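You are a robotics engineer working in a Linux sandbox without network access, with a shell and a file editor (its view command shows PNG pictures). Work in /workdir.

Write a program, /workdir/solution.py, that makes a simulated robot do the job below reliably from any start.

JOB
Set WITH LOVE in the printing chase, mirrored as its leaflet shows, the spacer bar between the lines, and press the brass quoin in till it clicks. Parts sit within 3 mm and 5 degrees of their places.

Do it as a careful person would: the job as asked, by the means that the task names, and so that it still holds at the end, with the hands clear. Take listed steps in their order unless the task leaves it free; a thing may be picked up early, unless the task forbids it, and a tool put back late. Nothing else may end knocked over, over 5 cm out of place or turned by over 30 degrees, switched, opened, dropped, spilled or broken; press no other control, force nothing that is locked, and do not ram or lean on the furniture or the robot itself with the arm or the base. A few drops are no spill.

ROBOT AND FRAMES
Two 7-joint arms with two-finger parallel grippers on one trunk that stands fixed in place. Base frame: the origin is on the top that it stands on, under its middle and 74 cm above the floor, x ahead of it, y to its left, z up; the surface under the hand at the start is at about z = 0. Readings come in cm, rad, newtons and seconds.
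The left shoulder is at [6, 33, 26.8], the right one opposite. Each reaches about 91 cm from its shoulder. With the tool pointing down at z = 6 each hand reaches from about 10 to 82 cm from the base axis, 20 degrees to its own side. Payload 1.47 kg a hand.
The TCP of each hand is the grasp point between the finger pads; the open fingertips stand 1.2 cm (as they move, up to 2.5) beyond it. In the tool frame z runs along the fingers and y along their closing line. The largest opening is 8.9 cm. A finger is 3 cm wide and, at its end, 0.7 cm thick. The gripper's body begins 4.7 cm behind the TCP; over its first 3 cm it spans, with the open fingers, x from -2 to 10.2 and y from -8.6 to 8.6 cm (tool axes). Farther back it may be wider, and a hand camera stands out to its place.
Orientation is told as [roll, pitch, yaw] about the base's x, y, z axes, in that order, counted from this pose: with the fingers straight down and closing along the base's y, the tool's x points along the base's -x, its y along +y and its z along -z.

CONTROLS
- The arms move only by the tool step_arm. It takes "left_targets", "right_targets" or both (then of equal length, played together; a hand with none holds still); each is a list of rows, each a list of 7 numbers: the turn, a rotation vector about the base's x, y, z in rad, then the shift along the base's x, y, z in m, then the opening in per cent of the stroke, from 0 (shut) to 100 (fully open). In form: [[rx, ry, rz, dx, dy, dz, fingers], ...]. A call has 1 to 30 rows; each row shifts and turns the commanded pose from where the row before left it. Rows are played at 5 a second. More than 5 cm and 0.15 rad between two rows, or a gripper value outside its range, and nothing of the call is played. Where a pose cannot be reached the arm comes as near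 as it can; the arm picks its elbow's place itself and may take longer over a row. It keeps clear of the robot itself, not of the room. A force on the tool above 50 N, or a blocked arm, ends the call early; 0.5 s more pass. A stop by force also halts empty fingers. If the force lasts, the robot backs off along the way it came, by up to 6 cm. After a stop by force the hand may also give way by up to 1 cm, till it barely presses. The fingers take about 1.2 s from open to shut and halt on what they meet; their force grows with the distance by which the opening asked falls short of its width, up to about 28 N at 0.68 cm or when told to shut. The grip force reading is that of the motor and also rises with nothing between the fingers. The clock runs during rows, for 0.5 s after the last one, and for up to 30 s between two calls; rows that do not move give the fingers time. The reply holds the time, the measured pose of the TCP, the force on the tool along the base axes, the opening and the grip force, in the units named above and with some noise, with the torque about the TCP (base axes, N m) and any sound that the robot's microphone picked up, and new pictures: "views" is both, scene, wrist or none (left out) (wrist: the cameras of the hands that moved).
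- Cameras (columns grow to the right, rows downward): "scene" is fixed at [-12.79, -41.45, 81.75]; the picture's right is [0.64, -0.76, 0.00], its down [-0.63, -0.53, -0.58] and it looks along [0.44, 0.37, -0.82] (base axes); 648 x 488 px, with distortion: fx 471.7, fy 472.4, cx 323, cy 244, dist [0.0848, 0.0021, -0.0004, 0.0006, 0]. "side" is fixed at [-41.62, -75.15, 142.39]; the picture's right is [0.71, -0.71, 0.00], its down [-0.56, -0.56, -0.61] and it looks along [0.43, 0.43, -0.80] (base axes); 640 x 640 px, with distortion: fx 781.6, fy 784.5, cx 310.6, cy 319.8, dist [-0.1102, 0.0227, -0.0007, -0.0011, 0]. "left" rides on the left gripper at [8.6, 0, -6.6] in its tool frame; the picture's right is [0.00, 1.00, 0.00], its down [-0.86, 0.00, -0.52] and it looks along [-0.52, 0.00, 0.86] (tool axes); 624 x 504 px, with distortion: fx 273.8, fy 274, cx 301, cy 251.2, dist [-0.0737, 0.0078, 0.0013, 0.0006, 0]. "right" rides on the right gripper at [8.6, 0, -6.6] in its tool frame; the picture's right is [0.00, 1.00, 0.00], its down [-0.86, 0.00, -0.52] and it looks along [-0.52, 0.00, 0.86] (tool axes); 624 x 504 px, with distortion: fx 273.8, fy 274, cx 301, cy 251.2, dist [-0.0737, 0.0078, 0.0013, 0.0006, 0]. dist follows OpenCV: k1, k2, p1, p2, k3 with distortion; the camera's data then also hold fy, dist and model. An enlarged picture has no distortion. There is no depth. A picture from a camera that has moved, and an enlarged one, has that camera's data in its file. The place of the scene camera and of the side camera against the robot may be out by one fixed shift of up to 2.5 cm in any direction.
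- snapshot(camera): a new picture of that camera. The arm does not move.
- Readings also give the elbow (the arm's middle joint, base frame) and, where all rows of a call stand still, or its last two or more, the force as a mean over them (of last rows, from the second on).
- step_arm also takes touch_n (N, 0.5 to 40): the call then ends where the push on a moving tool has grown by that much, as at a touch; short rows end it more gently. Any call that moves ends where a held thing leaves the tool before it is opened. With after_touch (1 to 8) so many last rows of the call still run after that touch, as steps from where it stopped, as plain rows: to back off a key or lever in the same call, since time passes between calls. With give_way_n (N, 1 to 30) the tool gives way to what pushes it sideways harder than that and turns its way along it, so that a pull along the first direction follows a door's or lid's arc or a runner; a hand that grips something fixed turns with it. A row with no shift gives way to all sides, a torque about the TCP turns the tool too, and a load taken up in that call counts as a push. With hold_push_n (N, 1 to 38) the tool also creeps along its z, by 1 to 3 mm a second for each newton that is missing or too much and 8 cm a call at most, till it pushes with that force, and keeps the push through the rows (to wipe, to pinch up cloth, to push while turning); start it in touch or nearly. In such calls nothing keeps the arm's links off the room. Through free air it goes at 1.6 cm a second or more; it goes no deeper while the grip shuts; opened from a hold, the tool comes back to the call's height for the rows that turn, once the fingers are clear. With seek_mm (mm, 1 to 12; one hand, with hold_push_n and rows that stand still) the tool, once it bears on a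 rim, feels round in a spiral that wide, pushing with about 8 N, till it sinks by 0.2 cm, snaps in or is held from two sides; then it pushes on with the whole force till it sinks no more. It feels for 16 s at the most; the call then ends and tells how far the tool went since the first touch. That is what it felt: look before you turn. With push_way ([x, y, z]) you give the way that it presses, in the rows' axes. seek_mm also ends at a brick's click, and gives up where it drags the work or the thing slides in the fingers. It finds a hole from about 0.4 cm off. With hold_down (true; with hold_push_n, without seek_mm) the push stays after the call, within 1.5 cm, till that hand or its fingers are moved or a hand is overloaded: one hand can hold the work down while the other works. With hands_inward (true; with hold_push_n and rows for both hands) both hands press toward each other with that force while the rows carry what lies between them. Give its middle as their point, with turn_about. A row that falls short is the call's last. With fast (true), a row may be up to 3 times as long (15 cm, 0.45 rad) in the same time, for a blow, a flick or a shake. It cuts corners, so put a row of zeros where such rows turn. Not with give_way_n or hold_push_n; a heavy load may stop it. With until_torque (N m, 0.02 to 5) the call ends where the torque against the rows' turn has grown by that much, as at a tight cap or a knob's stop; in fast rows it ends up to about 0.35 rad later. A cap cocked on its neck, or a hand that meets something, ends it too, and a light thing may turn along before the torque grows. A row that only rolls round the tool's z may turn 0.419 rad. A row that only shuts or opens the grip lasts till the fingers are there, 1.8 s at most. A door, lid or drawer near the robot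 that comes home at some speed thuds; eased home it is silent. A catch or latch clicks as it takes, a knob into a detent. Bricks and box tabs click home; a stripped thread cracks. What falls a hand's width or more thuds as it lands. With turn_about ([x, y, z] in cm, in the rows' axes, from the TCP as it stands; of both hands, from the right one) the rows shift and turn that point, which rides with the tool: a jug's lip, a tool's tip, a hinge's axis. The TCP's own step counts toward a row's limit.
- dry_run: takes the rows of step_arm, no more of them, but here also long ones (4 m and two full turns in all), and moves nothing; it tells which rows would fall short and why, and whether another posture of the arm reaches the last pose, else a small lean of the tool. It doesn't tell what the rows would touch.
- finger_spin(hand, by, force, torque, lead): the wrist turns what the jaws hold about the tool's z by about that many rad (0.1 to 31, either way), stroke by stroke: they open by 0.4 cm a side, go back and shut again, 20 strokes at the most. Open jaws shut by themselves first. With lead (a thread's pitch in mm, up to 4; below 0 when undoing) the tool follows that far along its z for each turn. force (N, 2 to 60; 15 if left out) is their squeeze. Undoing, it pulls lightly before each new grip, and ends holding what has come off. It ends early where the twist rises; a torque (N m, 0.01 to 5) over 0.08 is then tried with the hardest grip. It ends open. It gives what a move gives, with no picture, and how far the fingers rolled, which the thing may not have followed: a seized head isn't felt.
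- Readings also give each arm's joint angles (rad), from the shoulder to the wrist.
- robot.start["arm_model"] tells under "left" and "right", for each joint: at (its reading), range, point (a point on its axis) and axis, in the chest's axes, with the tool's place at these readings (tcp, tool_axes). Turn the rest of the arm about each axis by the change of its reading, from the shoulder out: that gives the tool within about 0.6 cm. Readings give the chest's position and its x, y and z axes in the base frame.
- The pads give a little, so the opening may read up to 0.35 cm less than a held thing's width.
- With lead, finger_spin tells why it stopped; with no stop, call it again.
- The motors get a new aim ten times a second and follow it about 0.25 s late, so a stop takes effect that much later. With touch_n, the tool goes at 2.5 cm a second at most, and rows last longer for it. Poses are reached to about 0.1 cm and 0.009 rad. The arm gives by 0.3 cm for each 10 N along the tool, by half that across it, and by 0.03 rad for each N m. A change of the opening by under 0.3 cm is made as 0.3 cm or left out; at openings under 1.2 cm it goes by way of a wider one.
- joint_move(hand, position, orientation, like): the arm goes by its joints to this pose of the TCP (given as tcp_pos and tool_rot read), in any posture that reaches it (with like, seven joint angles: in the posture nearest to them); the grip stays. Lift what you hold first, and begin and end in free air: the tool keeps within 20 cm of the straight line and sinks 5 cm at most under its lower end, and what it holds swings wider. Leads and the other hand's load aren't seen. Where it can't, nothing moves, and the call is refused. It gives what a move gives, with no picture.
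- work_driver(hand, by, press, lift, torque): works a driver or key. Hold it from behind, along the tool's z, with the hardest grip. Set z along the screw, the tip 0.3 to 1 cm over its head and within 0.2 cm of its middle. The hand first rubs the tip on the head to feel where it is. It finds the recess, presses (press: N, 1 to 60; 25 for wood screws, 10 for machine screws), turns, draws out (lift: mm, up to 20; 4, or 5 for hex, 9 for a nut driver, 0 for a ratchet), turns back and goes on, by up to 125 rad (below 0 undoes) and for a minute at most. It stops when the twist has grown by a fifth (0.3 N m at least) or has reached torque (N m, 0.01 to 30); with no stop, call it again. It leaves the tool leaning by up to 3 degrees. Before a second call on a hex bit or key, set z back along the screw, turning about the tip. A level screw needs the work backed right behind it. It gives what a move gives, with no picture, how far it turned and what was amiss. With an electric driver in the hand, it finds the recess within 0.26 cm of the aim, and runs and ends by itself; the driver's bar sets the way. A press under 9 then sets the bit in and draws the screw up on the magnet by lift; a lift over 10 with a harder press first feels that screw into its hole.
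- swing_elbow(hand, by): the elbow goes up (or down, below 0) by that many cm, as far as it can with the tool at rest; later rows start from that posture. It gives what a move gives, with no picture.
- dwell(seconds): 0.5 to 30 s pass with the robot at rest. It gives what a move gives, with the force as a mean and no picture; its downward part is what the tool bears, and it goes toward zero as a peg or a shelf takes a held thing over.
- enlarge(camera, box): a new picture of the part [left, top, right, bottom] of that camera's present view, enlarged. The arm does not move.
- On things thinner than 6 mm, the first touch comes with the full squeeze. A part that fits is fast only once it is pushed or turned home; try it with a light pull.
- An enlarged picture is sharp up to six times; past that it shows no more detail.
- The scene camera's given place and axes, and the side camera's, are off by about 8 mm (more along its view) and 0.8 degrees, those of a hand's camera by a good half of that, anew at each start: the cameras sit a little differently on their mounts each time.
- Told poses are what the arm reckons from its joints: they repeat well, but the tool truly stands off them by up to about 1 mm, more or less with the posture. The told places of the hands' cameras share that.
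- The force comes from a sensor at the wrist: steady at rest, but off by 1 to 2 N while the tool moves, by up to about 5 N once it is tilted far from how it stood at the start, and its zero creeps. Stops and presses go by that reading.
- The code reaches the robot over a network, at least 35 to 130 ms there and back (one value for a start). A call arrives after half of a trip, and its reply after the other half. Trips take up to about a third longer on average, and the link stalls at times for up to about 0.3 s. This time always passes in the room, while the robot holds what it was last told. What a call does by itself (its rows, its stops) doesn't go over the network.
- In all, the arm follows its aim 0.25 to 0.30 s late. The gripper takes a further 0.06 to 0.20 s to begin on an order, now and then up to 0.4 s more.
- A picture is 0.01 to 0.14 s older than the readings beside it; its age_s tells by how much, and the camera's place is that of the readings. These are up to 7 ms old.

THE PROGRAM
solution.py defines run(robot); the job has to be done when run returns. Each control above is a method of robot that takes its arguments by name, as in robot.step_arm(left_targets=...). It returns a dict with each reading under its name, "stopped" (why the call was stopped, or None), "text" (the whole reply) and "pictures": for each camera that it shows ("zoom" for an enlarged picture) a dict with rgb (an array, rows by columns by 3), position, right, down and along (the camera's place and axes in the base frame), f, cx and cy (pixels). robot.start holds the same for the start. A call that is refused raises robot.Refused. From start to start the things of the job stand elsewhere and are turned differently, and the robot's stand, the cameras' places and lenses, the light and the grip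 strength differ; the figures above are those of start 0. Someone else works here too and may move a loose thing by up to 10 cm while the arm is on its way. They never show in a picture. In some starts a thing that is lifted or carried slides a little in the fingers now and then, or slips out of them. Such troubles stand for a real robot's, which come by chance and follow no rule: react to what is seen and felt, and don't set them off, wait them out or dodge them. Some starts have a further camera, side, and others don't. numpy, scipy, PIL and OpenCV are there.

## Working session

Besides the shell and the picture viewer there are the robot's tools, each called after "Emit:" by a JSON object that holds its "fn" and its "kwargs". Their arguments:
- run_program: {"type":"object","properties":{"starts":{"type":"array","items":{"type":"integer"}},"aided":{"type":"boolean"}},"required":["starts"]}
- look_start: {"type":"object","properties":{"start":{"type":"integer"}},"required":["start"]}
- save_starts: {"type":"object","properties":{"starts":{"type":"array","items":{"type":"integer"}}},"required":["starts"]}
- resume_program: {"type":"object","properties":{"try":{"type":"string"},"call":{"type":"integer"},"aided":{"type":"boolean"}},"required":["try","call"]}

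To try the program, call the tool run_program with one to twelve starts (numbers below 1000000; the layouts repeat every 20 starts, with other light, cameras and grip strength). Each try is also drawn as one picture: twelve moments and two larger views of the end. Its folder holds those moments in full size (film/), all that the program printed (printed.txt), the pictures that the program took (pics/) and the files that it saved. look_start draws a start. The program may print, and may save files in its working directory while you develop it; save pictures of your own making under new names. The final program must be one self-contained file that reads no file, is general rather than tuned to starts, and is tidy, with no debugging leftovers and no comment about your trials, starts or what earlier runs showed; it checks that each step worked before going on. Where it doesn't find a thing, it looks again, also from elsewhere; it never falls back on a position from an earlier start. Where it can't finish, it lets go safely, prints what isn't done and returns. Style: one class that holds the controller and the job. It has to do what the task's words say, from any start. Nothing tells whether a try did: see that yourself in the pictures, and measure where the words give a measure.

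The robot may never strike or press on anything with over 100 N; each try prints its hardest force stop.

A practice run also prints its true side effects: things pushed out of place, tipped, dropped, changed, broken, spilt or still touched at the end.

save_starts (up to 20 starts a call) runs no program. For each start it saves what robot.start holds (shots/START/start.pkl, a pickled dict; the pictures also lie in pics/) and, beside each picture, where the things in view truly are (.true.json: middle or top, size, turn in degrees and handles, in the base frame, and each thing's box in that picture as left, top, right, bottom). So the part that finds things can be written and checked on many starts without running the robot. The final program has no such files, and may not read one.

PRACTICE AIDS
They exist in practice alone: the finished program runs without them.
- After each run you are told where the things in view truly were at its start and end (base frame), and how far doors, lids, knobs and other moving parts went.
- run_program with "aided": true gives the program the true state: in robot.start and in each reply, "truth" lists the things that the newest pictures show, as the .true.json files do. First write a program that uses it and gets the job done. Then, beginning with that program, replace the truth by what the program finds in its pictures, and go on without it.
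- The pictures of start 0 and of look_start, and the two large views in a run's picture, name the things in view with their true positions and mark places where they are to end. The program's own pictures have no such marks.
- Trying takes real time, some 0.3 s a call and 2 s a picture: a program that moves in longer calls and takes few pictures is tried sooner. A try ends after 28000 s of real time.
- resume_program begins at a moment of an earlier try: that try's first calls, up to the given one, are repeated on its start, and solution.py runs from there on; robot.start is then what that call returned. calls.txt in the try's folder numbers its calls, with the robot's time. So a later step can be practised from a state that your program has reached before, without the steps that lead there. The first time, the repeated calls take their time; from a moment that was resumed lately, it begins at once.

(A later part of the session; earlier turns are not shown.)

View /workdir/v/s.png

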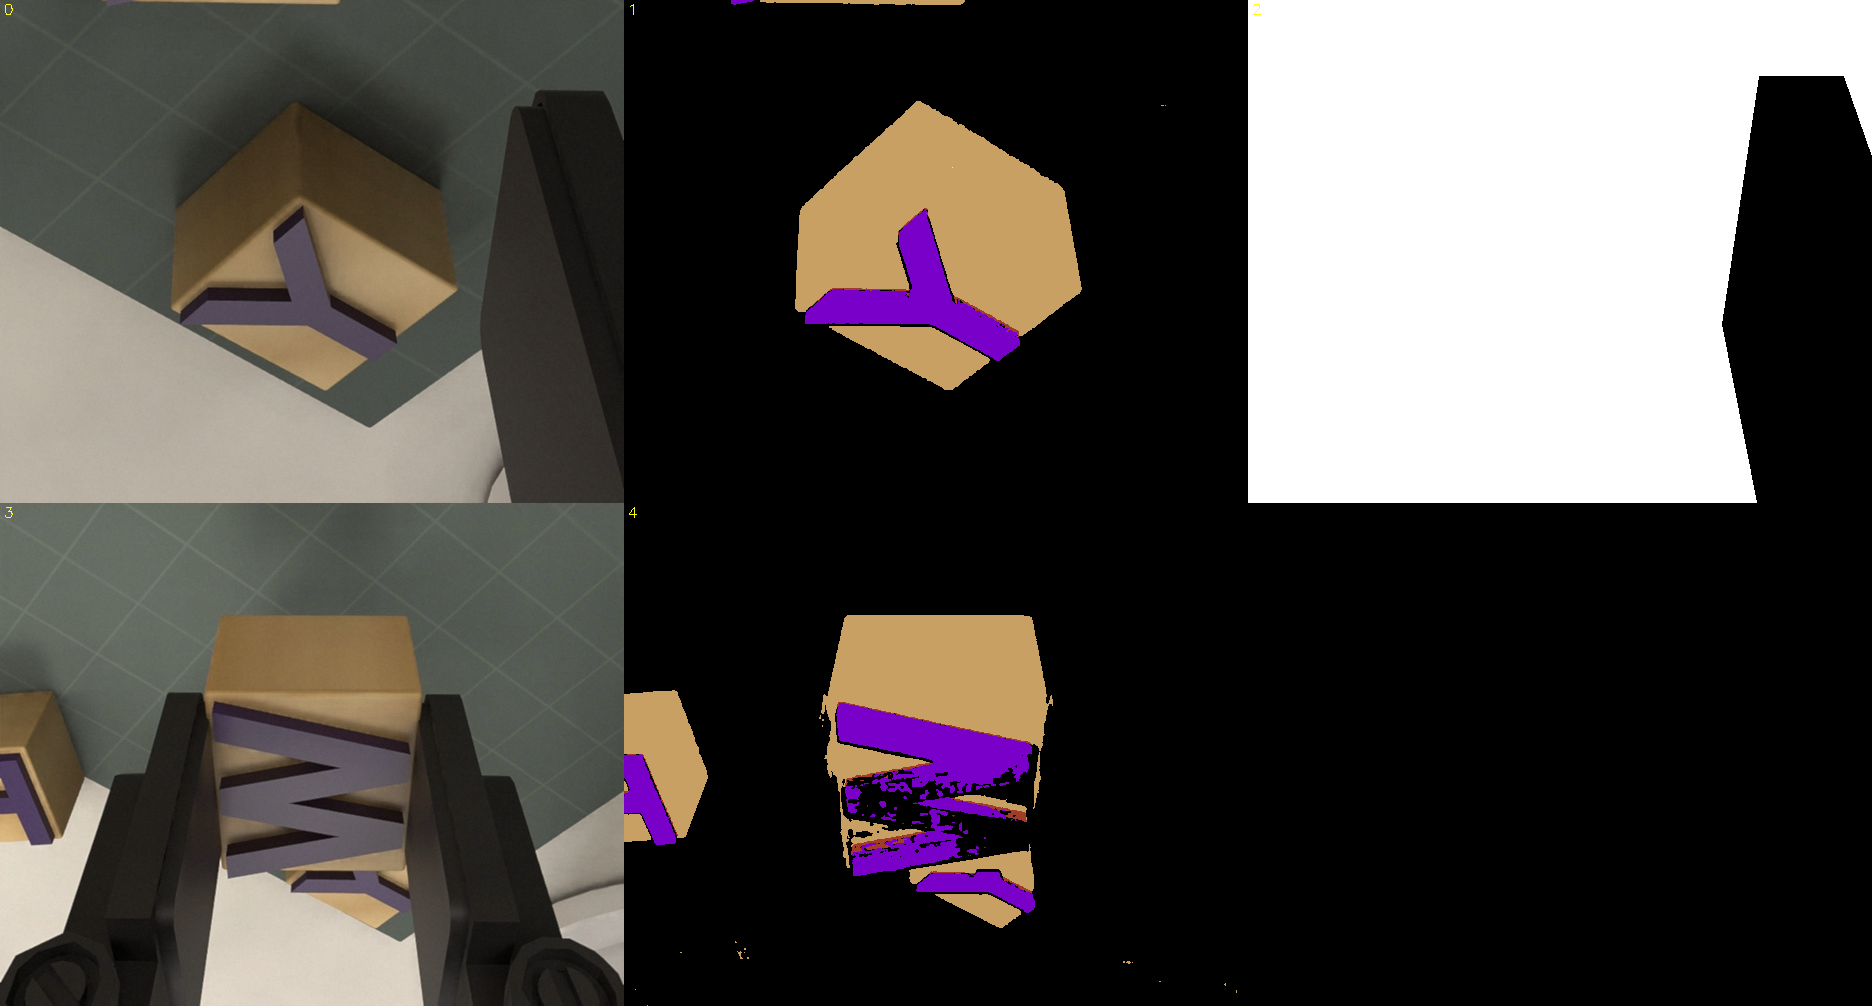

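```bash
cd /workdir && ls && wc -l src/* && cat build.sh && cat src/a_geometry.py
```

```text
__pycache__
build.sh
cal.pkl
cal0_left.pkl
cal0_right.pkl
dev_collect.py
devlog.py
fitchase.py
geo.py
kin.py
mont.py
off.py
pics
runs
shots
show.py
solution.py
src
start0
sv.py
t1.py
t2.py
t3.py
t4.py
t5.py
t6.py
t7.py
t8.py
v
  182 src/a_geometry.py
  257 src/b_pictures.py
  250 src/c_parts.py
  164 src/d_grips.py
  616 src/e_robot.py
 1469 total
#!/bin/bash
cd /workdir; cat src/*.py "$@" > solution.py; python3 -m py_compile solution.py
"""Sets WITH LOVE in the printing chase and locks it with the quoin.

Lengths are in cm, angles in rad, poses are 4 x 4 matrices. The chase's frame has x to the
right and y away from its name plate, with z measured from the table. A part's frame sits in
its middle and is parallel to the chase's when the part is in its place.
"""
from itertools import combinations, islice, product
from types import SimpleNamespace as Record

import cv2
import numpy as np
from scipy.ndimage import gaussian_filter1d
from scipy.optimize import least_squares
from scipy.spatial.transform import Rotation

X, Y, Z = np.eye(3)
SIDE = {"left": 1, "right": -1}

# The chase and the board under it: half sizes and heights.
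WELL = np.array([6.225, 4.1])
RIM = np.array([7.8, 5.68])
BED = np.array([9.0, 6.4])
BOARD = np.array([33.0, 12.0])
BOARD_MIDDLE = np.array([0.0, 2.0])
BOARD_Z, BED_Z, RIM_Z = 0.6, 1.3, 2.4
NAME_PLATE = (-2.52, 2.52, -5.45, -4.44)
BRASS_STRIP = (-6.04, -4.94, -3.52, 3.52)
LEAFLET = (42.0, 31.0)

# The gripper, in the tool's frame.
STROKE = 8.89
FINGERS_DOWN = np.diag([-1.0, 1.0, -1.0])
CAMERA_PLACE = np.array([8.6, 0.0, -6.6])
CAMERA_AXES = np.array([[0, 1, 0], [-0.8556, 0, -0.5176], [-0.5176, 0, 0.8556]]).T


def turn(vector):
    return cv2.Rodrigues(np.asarray(vector, float))[0]


def turn_vector(matrix):
    return Rotation.from_matrix(matrix[:3, :3]).as_rotvec()


def frame(place=(0, 0, 0), axes=np.eye(3)):
    pose = np.eye(4)
    pose[:3, :3], pose[:3, 3] = axes, place
    return pose


def inverse(pose):
    return frame(-pose[:3, :3].T @ pose[:3, 3], pose[:3, :3].T)


def carry(pose, points):
    return np.asarray(points, float) @ pose[:3, :3].T + pose[:3, 3]


def shifted(pose, by):
    return frame(pose[:3, 3] + by, pose[:3, :3])


def nudged(pose, step):
    """The pose shifted by step[:3] and turned about its own origin by step[3:]."""
    return frame(pose[:3, 3] + step[:3], turn(step[3:]) @ pose[:3, :3])


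def difference(pose, other):
    """The step that nudges other into pose."""
    return np.r_[pose[:3, 3] - other[:3, 3], turn_vector(pose[:3, :3] @ other[:3, :3].T)]


def unit(vectors):
    return vectors / np.maximum(np.linalg.norm(vectors, axis=-1, keepdims=True), 1e-9)


def tool_axes(yaw, pitch=0.0):
    """Fingers down, then pitched (camera side up), then turned about the vertical."""
    return turn(yaw * Z) @ turn(pitch * Y) @ FINGERS_DOWN


def yaw_and_lean(tool):
    """Splits a tool's orientation into a turn about the vertical and a lean that follows it."""
    up = -tool[:3, 2]
    lean = unit(np.cross(Z, up)) * np.arccos(np.clip(up[2], -1, 1))
    level = turn(-lean) @ tool[:3, :3] @ FINGERS_DOWN
    return np.arctan2(level[1, 0], level[0, 0]), lean


def box(pose, low, high):
    low, high = np.asarray(low, float), np.asarray(high, float)
    return pose @ frame((low + high) / 2), np.abs(high - low) / 2


def corners(solid):
    pose, half = solid
    return carry(pose, np.array(list(product((-1, 1), repeat=3))) * half)


def separation(boxes, others):
    """The gap from each box to each other one, below 0 where they overlap, and the way across it."""
    (a, half_a), (b, half_b) = (map(np.array, zip(*group)) for group in (boxes, others))
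    shape = (len(a), len(b), 3, 3)
    axes_a = np.broadcast_to(a[:, None, :3, :3].swapaxes(2, 3), shape)
    axes_b = np.broadcast_to(b[None, :, :3, :3].swapaxes(2, 3), shape)
    crossed = np.cross(axes_a[:, :, :, None], axes_b[:, :, None]).reshape(*shape[:2], 9, 3)
    ways = unit(np.concatenate([axes_a, axes_b, crossed], axis=2))
    apart = ways @ (b[None, :, :3, 3] - a[:, None, :3, 3])[..., None]
    gaps = np.abs(apart[..., 0]) - (np.abs(ways @ axes_a.swapaxes(2, 3)) * half_a[:, None, None]).sum(-1)
    gaps -= (np.abs(ways @ axes_b.swapaxes(2, 3)) * half_b[None, :, None]).sum(-1)
    gaps[np.linalg.norm(ways, axis=-1) < 0.5] = -np.inf
    return gaps.max(-1), np.take_along_axis(ways * np.sign(apart), gaps.argmax(-1)[..., None, None], 2)[:, :, 0]


def clearance(boxes, others):
    return separation(boxes, others)[0].min() if boxes and others else np.inf


def within(reach, solid, others):
    return [other for other, gap in zip(others, separation([solid], others)[0][0]) if gap < reach]


def in_front(eye, solid, others):
    """Those of the other boxes that may hide this one from the eye."""
    pose, half = solid
    return [other for other, way in zip(others, separation([solid], others)[1][0])
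            if (eye - pose[:3, 3]) @ way > np.abs(way @ pose[:3, :3]) @ half]


def fingertip(opening):
    """How far the fingertips stand beyond the TCP; the fingers swing on 5.5 cm links."""
    return np.sqrt(5.5 ** 2 - (3.55 - (STROKE - opening) / 2) ** 2) - 3.0


def finger_boxes(tool, opening):
    """The pads and their backing."""
    tip, inner = fingertip(opening), opening / 2
    return [box(tool, (-width, side * inner, tip - 4.3), (width, side * (inner + depth), tip - short))
            for side in (-1, 1) for width, depth, short in ((1.55, 0.7, 0.0), (0.9, 1.25, 0.8))]


def hand_boxes(tool, opening):
    """The knuckles, the gripper's body, the wrist, the camera and its bracket."""
    tip, span = fingertip(opening), opening / 2 + 4.3
    return [box(tool, low, high) for low, high in (
        ((-1.7, -span, -8.0), (1.7, span, tip - 4.2)), ((-2.0, -5.4, -13.0), (2.0, 5.4, -4.7)),
        ((-5.6, -4.6, -26.0), (4.6, 4.6, -7.7)), ((7.0, -1.7, -9.0), (10.4, 1.7, -4.7)),
        ((3.0, -1.2, -16.0), (10.0, 1.2, -8.0)))]


def chase_boxes(chase):
    """The bed and the four walls."""
    (well_x, well_y), (rim_x, rim_y) = WELL, RIM
    walls = [box(chase, (-rim_x, s * well_y, BED_Z), (rim_x, s * rim_y, RIM_Z)) for s in (-1, 1)]
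    walls += [box(chase, (s * well_x, -rim_y, BED_Z), (s * rim_x, rim_y, RIM_Z)) for s in (-1, 1)]
    return [box(chase, (*-BED, BOARD_Z), (*BED, BED_Z))] + walls


def rectangle(left, right, near, far):
    return np.array([(left, near), (right, near), (right, far), (left, far)], float)


def centred(half):
    return rectangle(-half[0], half[0], -half[1], half[1])


def raised(outline, height):
    return np.c_[outline, np.full(len(outline), height)]


def along_outline(outline, spacing, margin):
    """Points along a counter-clockwise outline, with its direction and outward normal at each."""
    points, ways = [], []
    for start, end in zip(outline, np.roll(outline, -1, axis=0)):
        length = np.linalg.norm(end - start)
        count = max(1, round((length - 2 * margin) / spacing))
        keep = min(margin / length, 0.5)
        shares = keep + (1 - 2 * keep) * (np.arange(count) + 0.5) / count
        points.append(start + shares[:, None] * (end - start))
        ways.append(np.tile((end - start) / length, (count, 1)))
    ways = raised(np.vstack(ways), 0.0)
    return np.vstack(points), ways, np.cross(ways, Z)
```

```bash
cd /workdir && cat src/b_pictures.py
```

```text
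# ---------------------------------------------------------------- pictures

def project(view, points):
    local = carry(inverse(view.pose), points)
    return local[..., :2] / np.maximum(local[..., 2:], 0.3) * view.f + view.centre


def on_level(view, pixels, height):
    """Where the rays through these pixels meet a level plane."""
    flat = (np.asarray(pixels, float) - view.centre) / view.f
    rays = np.concatenate([flat, np.ones_like(flat[..., :1])], axis=-1) @ view.pose[:3, :3].T
    return view.pose[:3, 3] + rays * (height - view.pose[2, 3]) / np.minimum(rays[..., 2:], -1e-3)


def sample(image, pixels):
    """The image's values at these pixels, zero outside it."""
    where = np.float32(pixels).reshape(len(pixels), -1, 2)
    values = cv2.remap(image, where, None, cv2.INTER_LINEAR)
    return values.reshape(pixels.shape[:-1] + image.shape[2:])


def paint(image, pixels, value):
    cv2.fillPoly(image, [np.int32(np.round(pixels * 8))], value, shift=3)


def open_view(view, boxes):
    """1 where none of these boxes fills the picture, else 0."""
    free = np.ones(view.rgb.shape[:2], np.float32)
    border = np.float32(rectangle(-2, free.shape[1] + 2, -2, free.shape[0] + 2))
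    for solid in boxes:
        points = corners(solid)
        depths = carry(inverse(view.pose), points)[:, 2] - 1.5
        cuts = [points[i] + (points[k] - points[i]) * depths[i] / (depths[i] - depths[k])
                for i, k in combinations(range(8), 2) if depths[i] * depths[k] < 0]
        if cuts or depths[0] > 0:
            hull = cv2.convexHull(np.float32(project(view, [*points[depths > 0], *cuts])))
            area, shown = cv2.intersectConvexConvex(hull, border)
            if area > 0:
                paint(free, shown[:, 0], 0)
    return free


def tints(rgb):
    """Redness and yellowness, as log ratios that don't depend on the brightness."""
    logs = np.log(cv2.GaussianBlur(np.float32(rgb), (0, 0), 0.7) + 8)
    return logs[..., :2] - logs[..., 1:]


def cross_sections(view, image, points, ways, outward, offsets):
    """The image across each edge point, from inside to outside, with the pixels and normals."""
    pixels = project(view, points)
    tangents = unit(project(view, points + 0.01 * ways) - pixels)
    normals = tangents[:, ::-1] * (1, -1)
    normals *= np.where(((project(view, points + 0.01 * outward) - pixels) * normals).sum(1) < 0, -1, 1)[:, None]
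    across = pixels[:, None] + offsets[:, None] * normals[:, None]
    return sum(sample(image, across + k * tangents[:, None]) for k in (-1.5, 0, 1.5)) / 3, pixels, normals


def peaks(curves, offsets):
    """Place and height of each curve's top; the height is 0 where the top is at an end."""
    rows, best = np.arange(len(curves)), curves.argmax(1)
    middle = np.clip(best, 1, curves.shape[1] - 2)
    before, top, after = (curves[rows, middle + k] for k in (-1, 0, 1))
    fine = np.clip((after - before) / np.maximum(2 * (2 * top - before - after), 1e-9), -0.5, 0.5)
    return offsets[middle] + fine * (offsets[1] - offsets[0]), np.where(best == middle, top, 0)


def settle(pose, sightings, prior, spread, scatter):
    """Moves a pose till its edge points lie on the edges seen.

    A sighting is (view, points in the pose's frame, pixels seen, normals). spread tells how far
    the pose may stray from prior, scatter (cm) from where on an edge counts as a wrong one.
    Gives the pose and each point's miss in cm.
    """
    for _ in range(4):
        slopes, misses = [], []
        for view, points, seen, normals in sightings:
            world = carry(pose, points)
            local = carry(inverse(view.pose), world)
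            flat = local[:, :2] / local[:, 2:]
            way = np.c_[normals, -(normals * flat).sum(1)] @ view.pose[:3, :3].T
            slopes.append(np.c_[way, np.cross(world - pose[:3, 3], way)])
            misses.append((((seen - view.centre) / view.f - flat) * normals).sum(1) * local[:, 2])
        slopes, misses = np.vstack(slopes), np.concatenate(misses)
        weights = 1 / (1 + (misses / scatter) ** 2) ** 2 / (3 * scatter) ** 2
        hold = np.diag(1 / np.square(spread)) if np.ndim(spread) == 1 else spread
        step = np.linalg.solve(slopes.T @ (slopes * weights[:, None]) + hold,
                               slopes.T @ (weights * misses) + hold @ difference(prior, pose))
        pose = nudged(pose, step)
    return pose, misses - slopes @ step


# ---------------------------------------------------------------- the chase in a picture

def spot_chase(view, near, span, yaws):
    """The pose within span of a point that looks most like the chase, and how well it does."""
    scale, pad = 5, 12
    ticks = np.arange(-(span + pad) * scale, (span + pad) * scale + 1) / scale
    plan = np.stack([*np.meshgrid(ticks + near[0], ticks + near[1]), np.full((len(ticks),) * 2, RIM_Z)], -1)
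    pixels = project(view, plan)
    light = np.log(cv2.blur(np.float32(view.rgb).mean(2), (3, 3)) + 20)
    tint = tints(view.rgb)
    image = sample(np.dstack([light, tint[..., 1] - 0.5 * tint[..., 0]]), pixels)
    free = sample(open_view(view, view.fingers), pixels) > 0.99
    image[~free] = np.median(image[free], axis=0)
    eye = view.pose[:3, 3]

    def drawn(outline, height, yaw):
        points = raised(outline, height) @ turn(yaw * Z).T + np.r_[near[:2], 0]
        points += (eye - points) * (RIM_Z - height) / (eye[2] - height)
        return np.float32((points[:, :2] - near[:2] + pad) * scale)

    best = (-1.0, None)
    for yaw in yaws:
        pattern = np.zeros((2 * pad * scale + 1,) * 2 + (2,), np.float32)
        rim, well = ([drawn(centred(half), z, yaw) for z in (BED_Z, RIM_Z)] for half in (RIM, WELL))
        paint(pattern, drawn(centred(BED), BED_Z, yaw), (0.5, 0))
        paint(pattern, cv2.convexHull(np.vstack(rim))[:, 0], (-0.5, 0))
        paint(pattern, cv2.intersectConvexConvex(*well)[1][:, 0], (0.7, 0))
        paint(pattern, drawn(rectangle(*BRASS_STRIP), BED_Z, yaw), (0.3, 0.8))
        paint(pattern, drawn(rectangle(*NAME_PLATE), RIM_Z, yaw), (0.4, 0.7))
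        _, score, _, where = cv2.minMaxLoc(cv2.matchTemplate(image, pattern, cv2.TM_CCOEFF_NORMED))
        if score > best[0]:
            best = (score, frame([*(np.array(where) / scale - span + near[:2]), 0], turn(yaw * Z)))
    return best[::-1]


def chase_edges(eye):
    """The chase's edges that show from a point in its frame, and how the picture changes across them."""
    edges = []
    for name, outline, height in (("well", centred(WELL), RIM_Z), ("rim", centred(RIM), RIM_Z),
                                  ("bed", centred(BED), BED_Z), ("plate", rectangle(*NAME_PLATE), RIM_Z + 0.02),
                                  ("strip", rectangle(*BRASS_STRIP), BED_Z + 0.02)):
        flat, ways, outward = along_outline(outline, 0.25, 0.2)
        points = raised(flat, height)
        facing = ((eye - points) * outward).sum(1) / (eye[2] - height)
        at_rim, at_bed = (np.abs(points + (eye - points) * (z - height) / (eye[2] - height))[:, :2]
                          for z in (RIM_Z, BED_Z))
        change = np.tile({"plate": (0.0, -1.0), "strip": (0.0, -1.0), "bed": (-1.0, 0.0)}.get(name, (1.0, 0.0)),
                         (len(points), 1))
        if name == "well":
            change[facing > 0] *= -1
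            shows = (facing > 0) | (facing < -0.2)
        elif name == "rim":
            shows = (facing < 0) & (at_bed < BED - 0.2).all(1)
        elif name == "bed":
            shows = (at_rim > RIM + 0.2).any(1)
        else:
            shows = (at_rim < WELL - 0.15).all(1) | (name == "plate")
        edges.append([item[shows] for item in (points, ways, outward, change)])
    return [np.vstack(items) for items in zip(*edges)]


def fit_chase(view, chase, spread, hidden_by=(), reaches=(0.45, 0.25, 0.12, 0.08)):
    """The chase's pose from its edges in one picture, and the share of them that was found."""
    rgb = np.float32(view.rgb)
    image = np.dstack([rgb.mean(2), rgb[..., :2].mean(2) - rgb[..., 2], open_view(view, view.fingers + list(hidden_by))])
    prior, share = chase, 0.0
    for reach in reaches:
        points, ways, outward, change = chase_edges(carry(inverse(chase), view.pose[:3, 3]))
        scale = view.f / np.linalg.norm(view.pose[:3, 3] - carry(chase, RIM_Z * Z))
        offsets = np.linspace(-1, 1, 25) * max(reach * scale, 3.0)
        axes = chase[:3, :3].T
        cuts, pixels, normals = cross_sections(view, image, carry(chase, points), ways @ axes, outward @ axes, offsets)
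        rise = gaussian_filter1d((cuts[..., :2] * change[:, None]).sum(2), max(1.0, 0.8 / (offsets[1] - offsets[0])),
                                 axis=1, order=1, mode="nearest") / (offsets[1] - offsets[0])
        found, strength = peaks(rise, offsets)
        free = cuts[..., 2].min(1) > 0.99
        good = free & (strength > 2.0)
        if good.sum() < 30:
            return prior, 0.0
        seen = pixels + found[:, None] * normals
        chase, misses = settle(chase, [(view, points[good], seen[good], normals[good])], prior, spread, reach / 2.5)
        share = (np.abs(misses) < 0.05).sum() / free.sum()
    return chase, share


def find_chase(view, near, span, yaws):
    """The chase's pose in a picture that shows most of it, or None."""
    rough, _ = spot_chase(view, near, span, yaws)
    for offset in product((0, -0.6, 0.6), repeat=2):
        chase, share = fit_chase(view, shifted(rough, [*offset, 0]), np.repeat([1.0, 0.03], 3))
        if share > 0.82:
            return chase
    return None


def board_colour(view, chase):
    """The colour that this camera gives the board, round the chase."""
    flat = np.vstack([along_outline(centred(BED + margin), 0.3, 0)[0] for margin in (1.5, 2.5, 3.5)])
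    pixels = project(view, carry(chase, raised(flat, BOARD_Z)))
    return np.median(sample(view.rgb, pixels)[sample(open_view(view, view.fingers), pixels) > 0.99], axis=0)


def solve_mount(sights):
    """How a hand camera truly sits on its mount, and where the chase is for that hand.

    A sight is (the camera's told pose, the chase's pose in the camera's frame).
    """
    first = sights[0][0] @ sights[0][1]

    def unpack(values):
        return frame(values[:3], turn(values[3:6])), frame([*values[6:8], 0], turn(values[8] * Z))

    def misses(values):
        mount, chase = unpack(values)
        each = [difference(told @ mount @ seen, chase) / np.repeat([0.05, 0.003], 3) for told, seen in sights]
        return np.r_[np.ravel(each), values[:3] / 0.5, values[3:6] / 0.01]

    start = np.r_[np.zeros(6), first[:2, 3], np.arctan2(first[1, 0], first[0, 0])]
    result = least_squares(misses, start, loss="soft_l1", f_scale=2.0)
    return (*unpack(result.x), np.median(np.abs(result.fun)))


# ---------------------------------------------------------------- the leaflet in two pictures

def matched_points(first, second):
    """The places of the details that two pictures have in common."""
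    sift = cv2.SIFT_create(contrastThreshold=0.02)
    (keys, marks), (other_keys, other_marks) = (
        sift.detectAndCompute(cv2.cvtColor(view.rgb, cv2.COLOR_RGB2GRAY), np.uint8(open_view(view, view.fingers)))
        for view in (first, second))
    if min(len(keys), len(other_keys)) < 2:
        return np.zeros((0, 3))
    pairs = [best for best, rival in cv2.BFMatcher().knnMatch(marks, other_marks, 2) if best.distance < 0.8 * rival.distance]
    pixels = np.reshape([(keys[pair.queryIdx].pt, other_keys[pair.trainIdx].pt) for pair in pairs], (-1, 2, 2))
    one, other = (unit(np.c_[(pixels[:, k] - view.centre) / view.f, np.ones(len(pixels))]) @ view.pose[:3, :3].T
                  for k, view in enumerate((first, second)))
    baseline, normal = second.pose[:3, 3] - first.pose[:3, 3], np.cross(one, other)
    lengths = (np.cross(baseline, other) * normal).sum(1) / np.maximum((normal ** 2).sum(1), 1e-9)
    meet = (np.abs(unit(normal) @ baseline) < 0.25) & (lengths > 15) & (lengths < 70)
    return (first.pose[:3, 3] + lengths[:, None] * one)[meet]


def find_leaflet(first, second):
    """The leaflet's sheet as a box, from the plane that its print lies in; None if there is none."""
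    points = matched_points(first, second)
    points = points[points[:, 2] > 2.5]
    if len(points) < 25:
        return None
    trios = points[np.random.default_rng(0).integers(len(points), size=(400, 3))]
    normals = unit(np.cross(trios[:, 1] - trios[:, 0], trios[:, 2] - trios[:, 0]))
    near = np.abs(((points - trios[:, :1]) * normals[:, None]).sum(2)) < 0.3
    points = points[near[np.argmax(near.sum(1) * (np.abs(np.abs(normals[:, 2]) - 0.5) < 0.3))]]
    if len(points) < 25:
        return None
    middle = points.mean(0)
    front = np.linalg.svd(points - middle, full_matrices=False)[2][2]
    front *= np.sign(front[2])
    right = unit(np.cross(Z, front))
    up = np.cross(front, right)
    sheet = frame(middle - up * middle[2] / up[2], np.c_[right, up, front])
    along = (points - middle) @ right
    slack = max(1.0, LEAFLET[0] - np.ptp(along))
    return box(sheet, (along.min() - slack, 0, -0.4), (along.max() + slack, LEAFLET[1], 0.1))
```

```bash
cd /workdir && cat src/c_parts.py
```

```text
# ---------------------------------------------------------------- the parts

WOOD, INK, BROWN, BRASS = 1, 2, 3, 4
# Redness and yellowness against the board's green; material 0 is the background.
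TINTS = np.array([(0.0, 0.0, 0), (0.1, 0.0, 0), (0.24, 0.27, WOOD), (0.05, 0.24, WOOD), (0.2, -0.3, INK),
                  (0.45, 0.16, BROWN), (0.2, 0.65, BRASS)], np.float32)
RELIEF = 0.2
LINE_PITCH = 0.4


def arc(half_width, half_height, y, start, end):
    angles = np.radians(np.linspace(start, end, abs(end - start) // 15 + 1))
    return list(zip(half_width * np.cos(angles), y + half_height * np.sin(angles)))


def mirrored(half):
    return half + [(-x, y) for x, y in half[::-1] if x > 1e-6]


def make_shape(size, material, outline=None):
    """A block; a letter has its glyph raised on top of it."""
    half = np.array(size) / 2
    shape = Record(half=half, low=-half, high=half, material=material, outline=None, anchor=np.zeros(3))
    if outline:
        shape.outline, shape.high = np.array(outline), half - RELIEF * Z
        shape.stencil = np.zeros((250, 250), np.uint8)
        paint(shape.stencil, (shape.outline + 2.5) * 50 - 0.5, 1)
        shape.anchor = np.r_[(np.argwhere(shape.stencil).mean(0)[::-1] + 0.5) / 50 - 2.5, half[2] - RELIEF / 2]
    return shape


def make_letter(width, outline):
    return make_shape((width, 3.2, 2.3), WOOD, outline)


SHAPES = {
    "W": make_letter(4.0, mirrored([(0, 0.37), (0.5, -1.46), (1.08, -1.46), (1.86, 1.46), (1.29, 1.46),
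                                    (0.78, -0.42), (0.29, 1.46)])),
    "I": make_letter(1.4, mirrored([(0.275, -1.46), (0.275, 1.46)])),
    "T": make_letter(2.65, mirrored([(0.275, -1.46), (0.275, 0.91), (1.19, 0.91), (1.19, 1.46)])),
    "H": make_letter(2.75, mirrored([(0.69, -0.275), (0.69, -1.46), (1.24, -1.46), (1.24, 1.46), (0.69, 1.46),
                                     (0.69, 0.275)])),
    "L": make_letter(2.3, [(-1.02, -1.46), (1.02, -1.46), (1.02, 1.46), (0.47, 1.46), (0.47, -0.91), (-1.02, -0.91)]),
    "O": make_letter(3.05, arc(1.39, 1.46, 0, 0, 360) + arc(0.84, 0.91, 0, 360, 0)),
    "V": make_letter(2.95, mirrored([(0.3, -1.46), (1.34, 1.46), (0.76, 1.46), (0, -0.68)])),
    "E": make_letter(2.5, [(-1.11, -1.46), (1.11, -1.46), (1.11, 1.46), (-1.11, 1.46), (-1.11, 0.91), (0.56, 0.91),
                           (0.56, 0.275), (-0.8, 0.275), (-0.8, -0.275), (0.56, -0.275), (0.56, -0.91), (-1.11, -0.91)]),
    "U": make_letter(2.85, mirrored(arc(1.29, 1.21, -0.25, -90, 0) + [(1.29, 1.46), (0.74, 1.46)]
                                    + arc(0.74, 0.66, -0.25, 0, -90))),
    "Y": make_letter(3.2, mirrored([(0.275, -1.46), (0.275, -0.09), (1.48, 1.46), (0.79, 1.46), (0, 0.44)])),
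    "spacer": make_shape((10.8, 1.6, 1.4), BROWN),
    "quoin": make_shape((1.4, 7.9, 2.0), BRASS),
}
LETTERS = [name for name, shape in SHAPES.items() if shape.outline is not None]
RESTS = [turn(np.pi / 2 * np.array(axis)) for axis in ((0, 0, 0), X, -X, Y, -Y, 2 * Y)]
LOOSE = np.array([1.0, 1.0, 0.6, 0.3, 0.3, 0.3])


def block(part, margin=0.0):
    return part.pose, SHAPES[part.name].half + margin


def materials(rgb, white):
    tint = tints(np.float32(rgb) * np.float32(90 / white))
    nearest = np.argmin([cv2.magnitude(tint[..., 0] - red, tint[..., 1] - yellow) for red, yellow, _ in TINTS], axis=0)
    return np.uint8(TINTS[:, 2])[nearest]


def as_shown(shape, labels):
    """Dull or glaring brass has the colour of wood, and deep wood that of brass."""
    return labels if shape.material == BROWN else np.where((labels == WOOD) | (labels == BRASS), shape.material, labels)


def appearance(shape, poses, eye, rays):
    """The material that each ray meets first, for each of these poses of a part."""
    axes = np.float32(poses[:, :3, :3].swapaxes(1, 2))
    origins = axes @ np.float32(eye - poses[:, :3, 3])[..., None]
    steps = axes @ np.float32(rays.T) + np.float32(1e-7)
    one, other = ((np.float32(limit)[:, None] - origins) / steps for limit in (shape.low, shape.high))
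    enter = np.minimum(one, other).max(1)
    enter[enter > np.maximum(one, other).min(1)] = np.inf
    shown = np.uint8(np.isfinite(enter)) * np.uint8(shape.material)
    if shape.outline is not None:
        for height in np.float32(shape.half[2] - RELIEF * np.array([0.0, 0.45, 0.9])):
            length = (height - origins[:, 2]) / steps[:, 2]
            cells = np.clip((origins[:, :2] + length[:, None] * steps[:, :2] + 2.5) * 50, 0, 249).astype(np.int16)
            shown[(shape.stencil[cells[:, 1], cells[:, 0]] > 0) & (length < enter)] = INK
    return shown


def patch(view, free, point, radius, step):
    """Rays step apart through a disc round a point, with the material seen; -1 where it is hidden."""
    eye = view.pose[:3, 3]
    across = unit(np.cross(point - eye, view.pose[:3, 1]))
    ticks = np.arange(-radius, radius + step / 2, step)
    grid = np.array(np.meshgrid(ticks, ticks)).reshape(2, -1).T
    targets = point + grid[np.hypot(*grid.T) <= radius] @ [across, unit(np.cross(point - eye, across))]
    columns, rows = np.round(project(view, targets)).astype(int).T
    inside = (rows >= 0) & (rows < free.shape[0]) & (columns >= 0) & (columns < free.shape[1])
    rows, columns = rows * inside, columns * inside
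    return unit(targets - eye), np.where(inside & (free[rows, columns] > 0), np.int8(view.labels[rows, columns]), -1)


def gain(shown, seen):
    """How much of the picture a part explains, less what it gets wrong; the glyph counts double."""
    worth = np.where(shown == seen, 1, -1) * np.where((shown == INK) | (seen == INK), 2, 1)
    return (worth * ((shown > 0) & (seen >= 0))).sum(-1)


def areas(view, free, shape, pose, step=0.06):
    """In square cm: the gain, the part, what shows of it, what of that is right, and the same two for the glyph."""
    rays, seen = patch(view, free, pose[:3, 3], np.linalg.norm(shape.half) + 0.3, step)
    shown, seen = appearance(shape, pose[None], view.pose[:3, 3], rays)[0], as_shown(shape, seen)
    shows = (shown > 0) & (seen >= 0)
    inked, right = shows & ((shown == INK) | (seen == INK)), shows & (shown == seen)
    return np.r_[gain(shown, seen), np.sum([shown > 0, shows, right, inked, inked & right], axis=1)] * step ** 2


def facing(view, pose):
    """The cosine of the angle at which the camera sees a part's top."""
    return unit(view.pose[:3, 3] - pose[:3, 3]) @ pose[:3, 2]


def shows_lines(view, free, pose):
    """Whether the quoin's grip lines show on the face that this pose has for its top."""
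    along = np.arange(-2.5, 2.5, 0.05) * LINE_PITCH
    points = np.stack(np.meshgrid([-0.3, 0, 0.3], along, SHAPES["quoin"].half[2]), -1)[:, :, 0]
    pixels = project(view, carry(pose, points))
    light = np.log(sample(np.float32(view.rgb), pixels).mean(1) + 8)
    ripple = np.abs(np.exp(2j * np.pi * along / LINE_PITCH) @ light).max() / len(along)
    return facing(view, pose) > 0.25 and sample(free, pixels).min() > 0.99 and ripple > 0.04


def part_edges(shape, eye):
    """The edges that show from a point in the part's frame: 0 outline, 1 crease, 2 glyph."""
    edges = []
    for axis, signs in product(range(3), product((-1, 1), repeat=2)):
        way, others = np.eye(3)[axis], [k for k in range(3) if k != axis]
        normals = np.eye(3)[others] * np.array(signs)[:, None]
        corner = np.where(normals.sum(0) > 0, shape.high, shape.low) * (1 - way)
        fronts = normals @ unit(eye - corner)
        if fronts.max() > 0 and not 0 < fronts.min() < 0.2:
            spots = np.arange(shape.low[axis] + 0.25, shape.high[axis] - 0.2, 0.15)
            edges += [(*corner + spot * way - 0.015 * normals.sum(0), *way, *normals.sum(0), fronts.min() > 0)
                      for spot in spots]
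    if shape.outline is not None and unit(eye - shape.half * Z)[2] > 0.2:
        flat, ways, outward = along_outline(shape.outline, 0.12, 0.1)
        heights = shape.half[2] - RELIEF * (((eye[:2] - flat) * outward[:, :2]).sum(1) > 0)
        edges += list(np.c_[flat, heights, ways, outward, np.full(len(flat), 2)])
    edges = np.array(edges)
    return edges[:, :3], edges[:, 3:6], edges[:, 6:9], edges[:, 9].astype(int)


def sight_part(view, free, shape, pose, reach):
    """Looks for a part's edges within reach of where this pose has them."""
    eye, axes = view.pose[:3, 3], pose[:3, :3].T
    points, ways, outward, kinds = part_edges(shape, carry(inverse(pose), eye))
    world = carry(pose, points)
    flank = unit(np.cross(ways @ axes, world - eye))
    flank *= np.where((flank * (outward @ axes)).sum(1) < 0, -1, 1)[:, None]
    scale = view.f / np.linalg.norm(eye - pose[:3, 3])
    lag = int(np.clip(0.06 * scale, 2, 5))
    offsets = np.arange(-round(max(reach * scale, 2)) - lag, round(max(reach * scale, 2)) + lag + 1.0)
    labels = as_shown(shape, view.labels)
    stuff = np.float32(np.dstack([(labels == shape.material) | (labels == INK), labels == INK, free]))
    cuts, pixels, normals = cross_sections(view, stuff, world, ways @ axes, flank, offsets)
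    colours = cross_sections(view, np.float32(view.rgb), world, ways @ axes, flank, offsets)[0]
    steep = np.linalg.norm(gaussian_filter1d(colours, 1.0, axis=1, order=1, mode="nearest"), axis=2)[:, lag:-lag]
    inside, outside = cuts[:, :-2 * lag], cuts[:, 2 * lag:]
    plain = (1 - inside[..., 1]) * (1 - outside[..., 1])
    gates = [inside[..., 0] * (1 - outside[..., 0]) * plain, inside[..., 0] * outside[..., 0] * plain,
             inside[..., 1] * (1 - outside[..., 1])]
    curves = steep * np.choose(kinds[:, None], gates) * (np.minimum(inside, outside)[..., 2] > 0.99)
    found, strength = peaks(np.sqrt(curves) * (1 - 0.3 * (offsets[lag:-lag] / offsets[-lag - 1]) ** 2), offsets[lag:-lag])
    good = strength > np.where(kinds == 1, 2.0, 1.4)
    return view, points[good], (pixels + found[:, None] * normals)[good], normals[good]


def fit_part(sights, name, pose, spread=LOOSE):
    """Fits a part to some pictures, each with its free pixels, and tells how well that went.

    found: it is there. sure: its glyph or its grip lines show, so its name and its top are known.
    """
    shape, prior = SHAPES[name], pose
    for reach in (0.5, 0.35, 0.25, 0.15, 0.08):
        sightings = [sight_part(view, free, shape, pose, reach) for view, free in sights]
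        if sum(len(sighting[1]) for sighting in sightings) < 12:
            break
        pose = settle(pose, sightings, prior, spread, reach / 2.5)[0]
    score, whole, shows, right, inked, inked_right = sum(areas(view, free, shape, pose) for view, free in sights)
    found = shows > 0.25 * whole and right > 0.82 * shows and inked_right >= 0.75 * inked - 0.25 * len(sights)
    if name == "spacer":
        sure = True
        score *= 1.04 if abs(pose[2, 2]) > 0.9 else 1.0
    elif name == "quoin":
        sure = any(shows_lines(view, free, pose) for view, free in sights)
        score *= 1.3 if sure else 1.0 - 0.02 * sum(facing(view, pose) > 0.25 for view, _ in sights)
    else:
        sure = inked_right > 0.8 and any(facing(view, pose) > 0.5 for view, _ in sights)
    return Record(name=name, pose=pose, score=score, share=shows / max(whole, 1e-3), found=found, sure=found and sure)


def best_fit(sights, options, count=6):
    """Fits the most promising of some (gain, name, pose) and gives the best."""
    options = sorted(options, key=lambda option: -option[0])[:count]
    return max((fit_part(sights, name, pose) for _, name, pose in options), key=lambda part: part.score)


def look_alikes(sights, part):
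    """Every (gain, name, pose) that would fill about the same space as this part."""
    size, options = SHAPES[part.name].half, []
    for name, rest, quarter in product(LETTERS if part.name in LETTERS else [part.name], RESTS, range(4)):
        axes = turn(quarter * np.pi / 2 * Z) @ rest
        alike = np.abs(np.abs(axes) @ SHAPES[name].half - size).max() < 0.35
        if alike and (name in LETTERS or axes.diagonal()[size.argmax()] > 0.5):
            pose = part.pose @ frame(axes=axes)
            options.append((sum(areas(view, free, SHAPES[name], pose, 0.1)[0] for view, free in sights), name, pose))
    return options


def patches(view, mask, least):
    """The middle pixel, the place and the radius of each patch of the mask that has least square cm."""
    mask = cv2.morphologyEx(np.uint8(mask), cv2.MORPH_CLOSE, np.ones((3, 3), np.uint8))
    _, _, stats, middles = cv2.connectedComponentsWithStats(mask)
    for (_, _, width, height, area), pixel in zip(stats[1:], middles[1:]):
        point = on_level(view, pixel, 1.8)
        scale = view.f / carry(inverse(view.pose), point)[2]
        if area > least * scale ** 2:
            yield pixel, point, np.hypot(width, height) / 2 / scale


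def guesses(view, free, name, pixel, by_glyph, ground):
    """Likely poses, with their gains, for a part whose middle or glyph shows at this pixel."""
    shape, eye = SHAPES[name], view.pose[:3, 3]
    tilts = [np.eye(3)] + [turn(0.35 * turn(angle * Z) @ X) for angle in np.radians(np.arange(0, 360, 60)) if by_glyph]
    rests = [tilt @ RESTS[0] for tilt in tilts] + RESTS[1:]
    if shape.outline is None:
        rests = [RESTS[0], RESTS[1 if name == "spacer" else 3]]
    yaws = np.arange(0, 360, 15) if shape.outline is not None else np.arange(0, 180, 4)
    axes = np.array([turn(yaw * Z) @ rest for rest in rests for yaw in np.radians(yaws)])
    anchors = axes @ (shape.anchor * by_glyph)
    heights = ground + np.abs(axes[:, 2]) @ shape.half + anchors[:, 2]
    poses = np.tile(np.eye(4), (len(axes), 1, 1))
    poses[:, :3, :3], poses[:, :3, 3] = axes, on_level(view, pixel, heights[:, None]) - anchors
    rays, seen = patch(view, free, on_level(view, pixel, ground + 1.5), max(3.4, shape.half.max() + 0.6), 0.22)
    gains = gain(appearance(shape, poses, eye, rays), as_shown(shape, seen)).reshape(len(rests), -1)
    best = gains.argmax(1) + np.arange(len(rests)) * len(yaws)
    return [(gains.flat[k], name, poses[k]) for k in best]
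```

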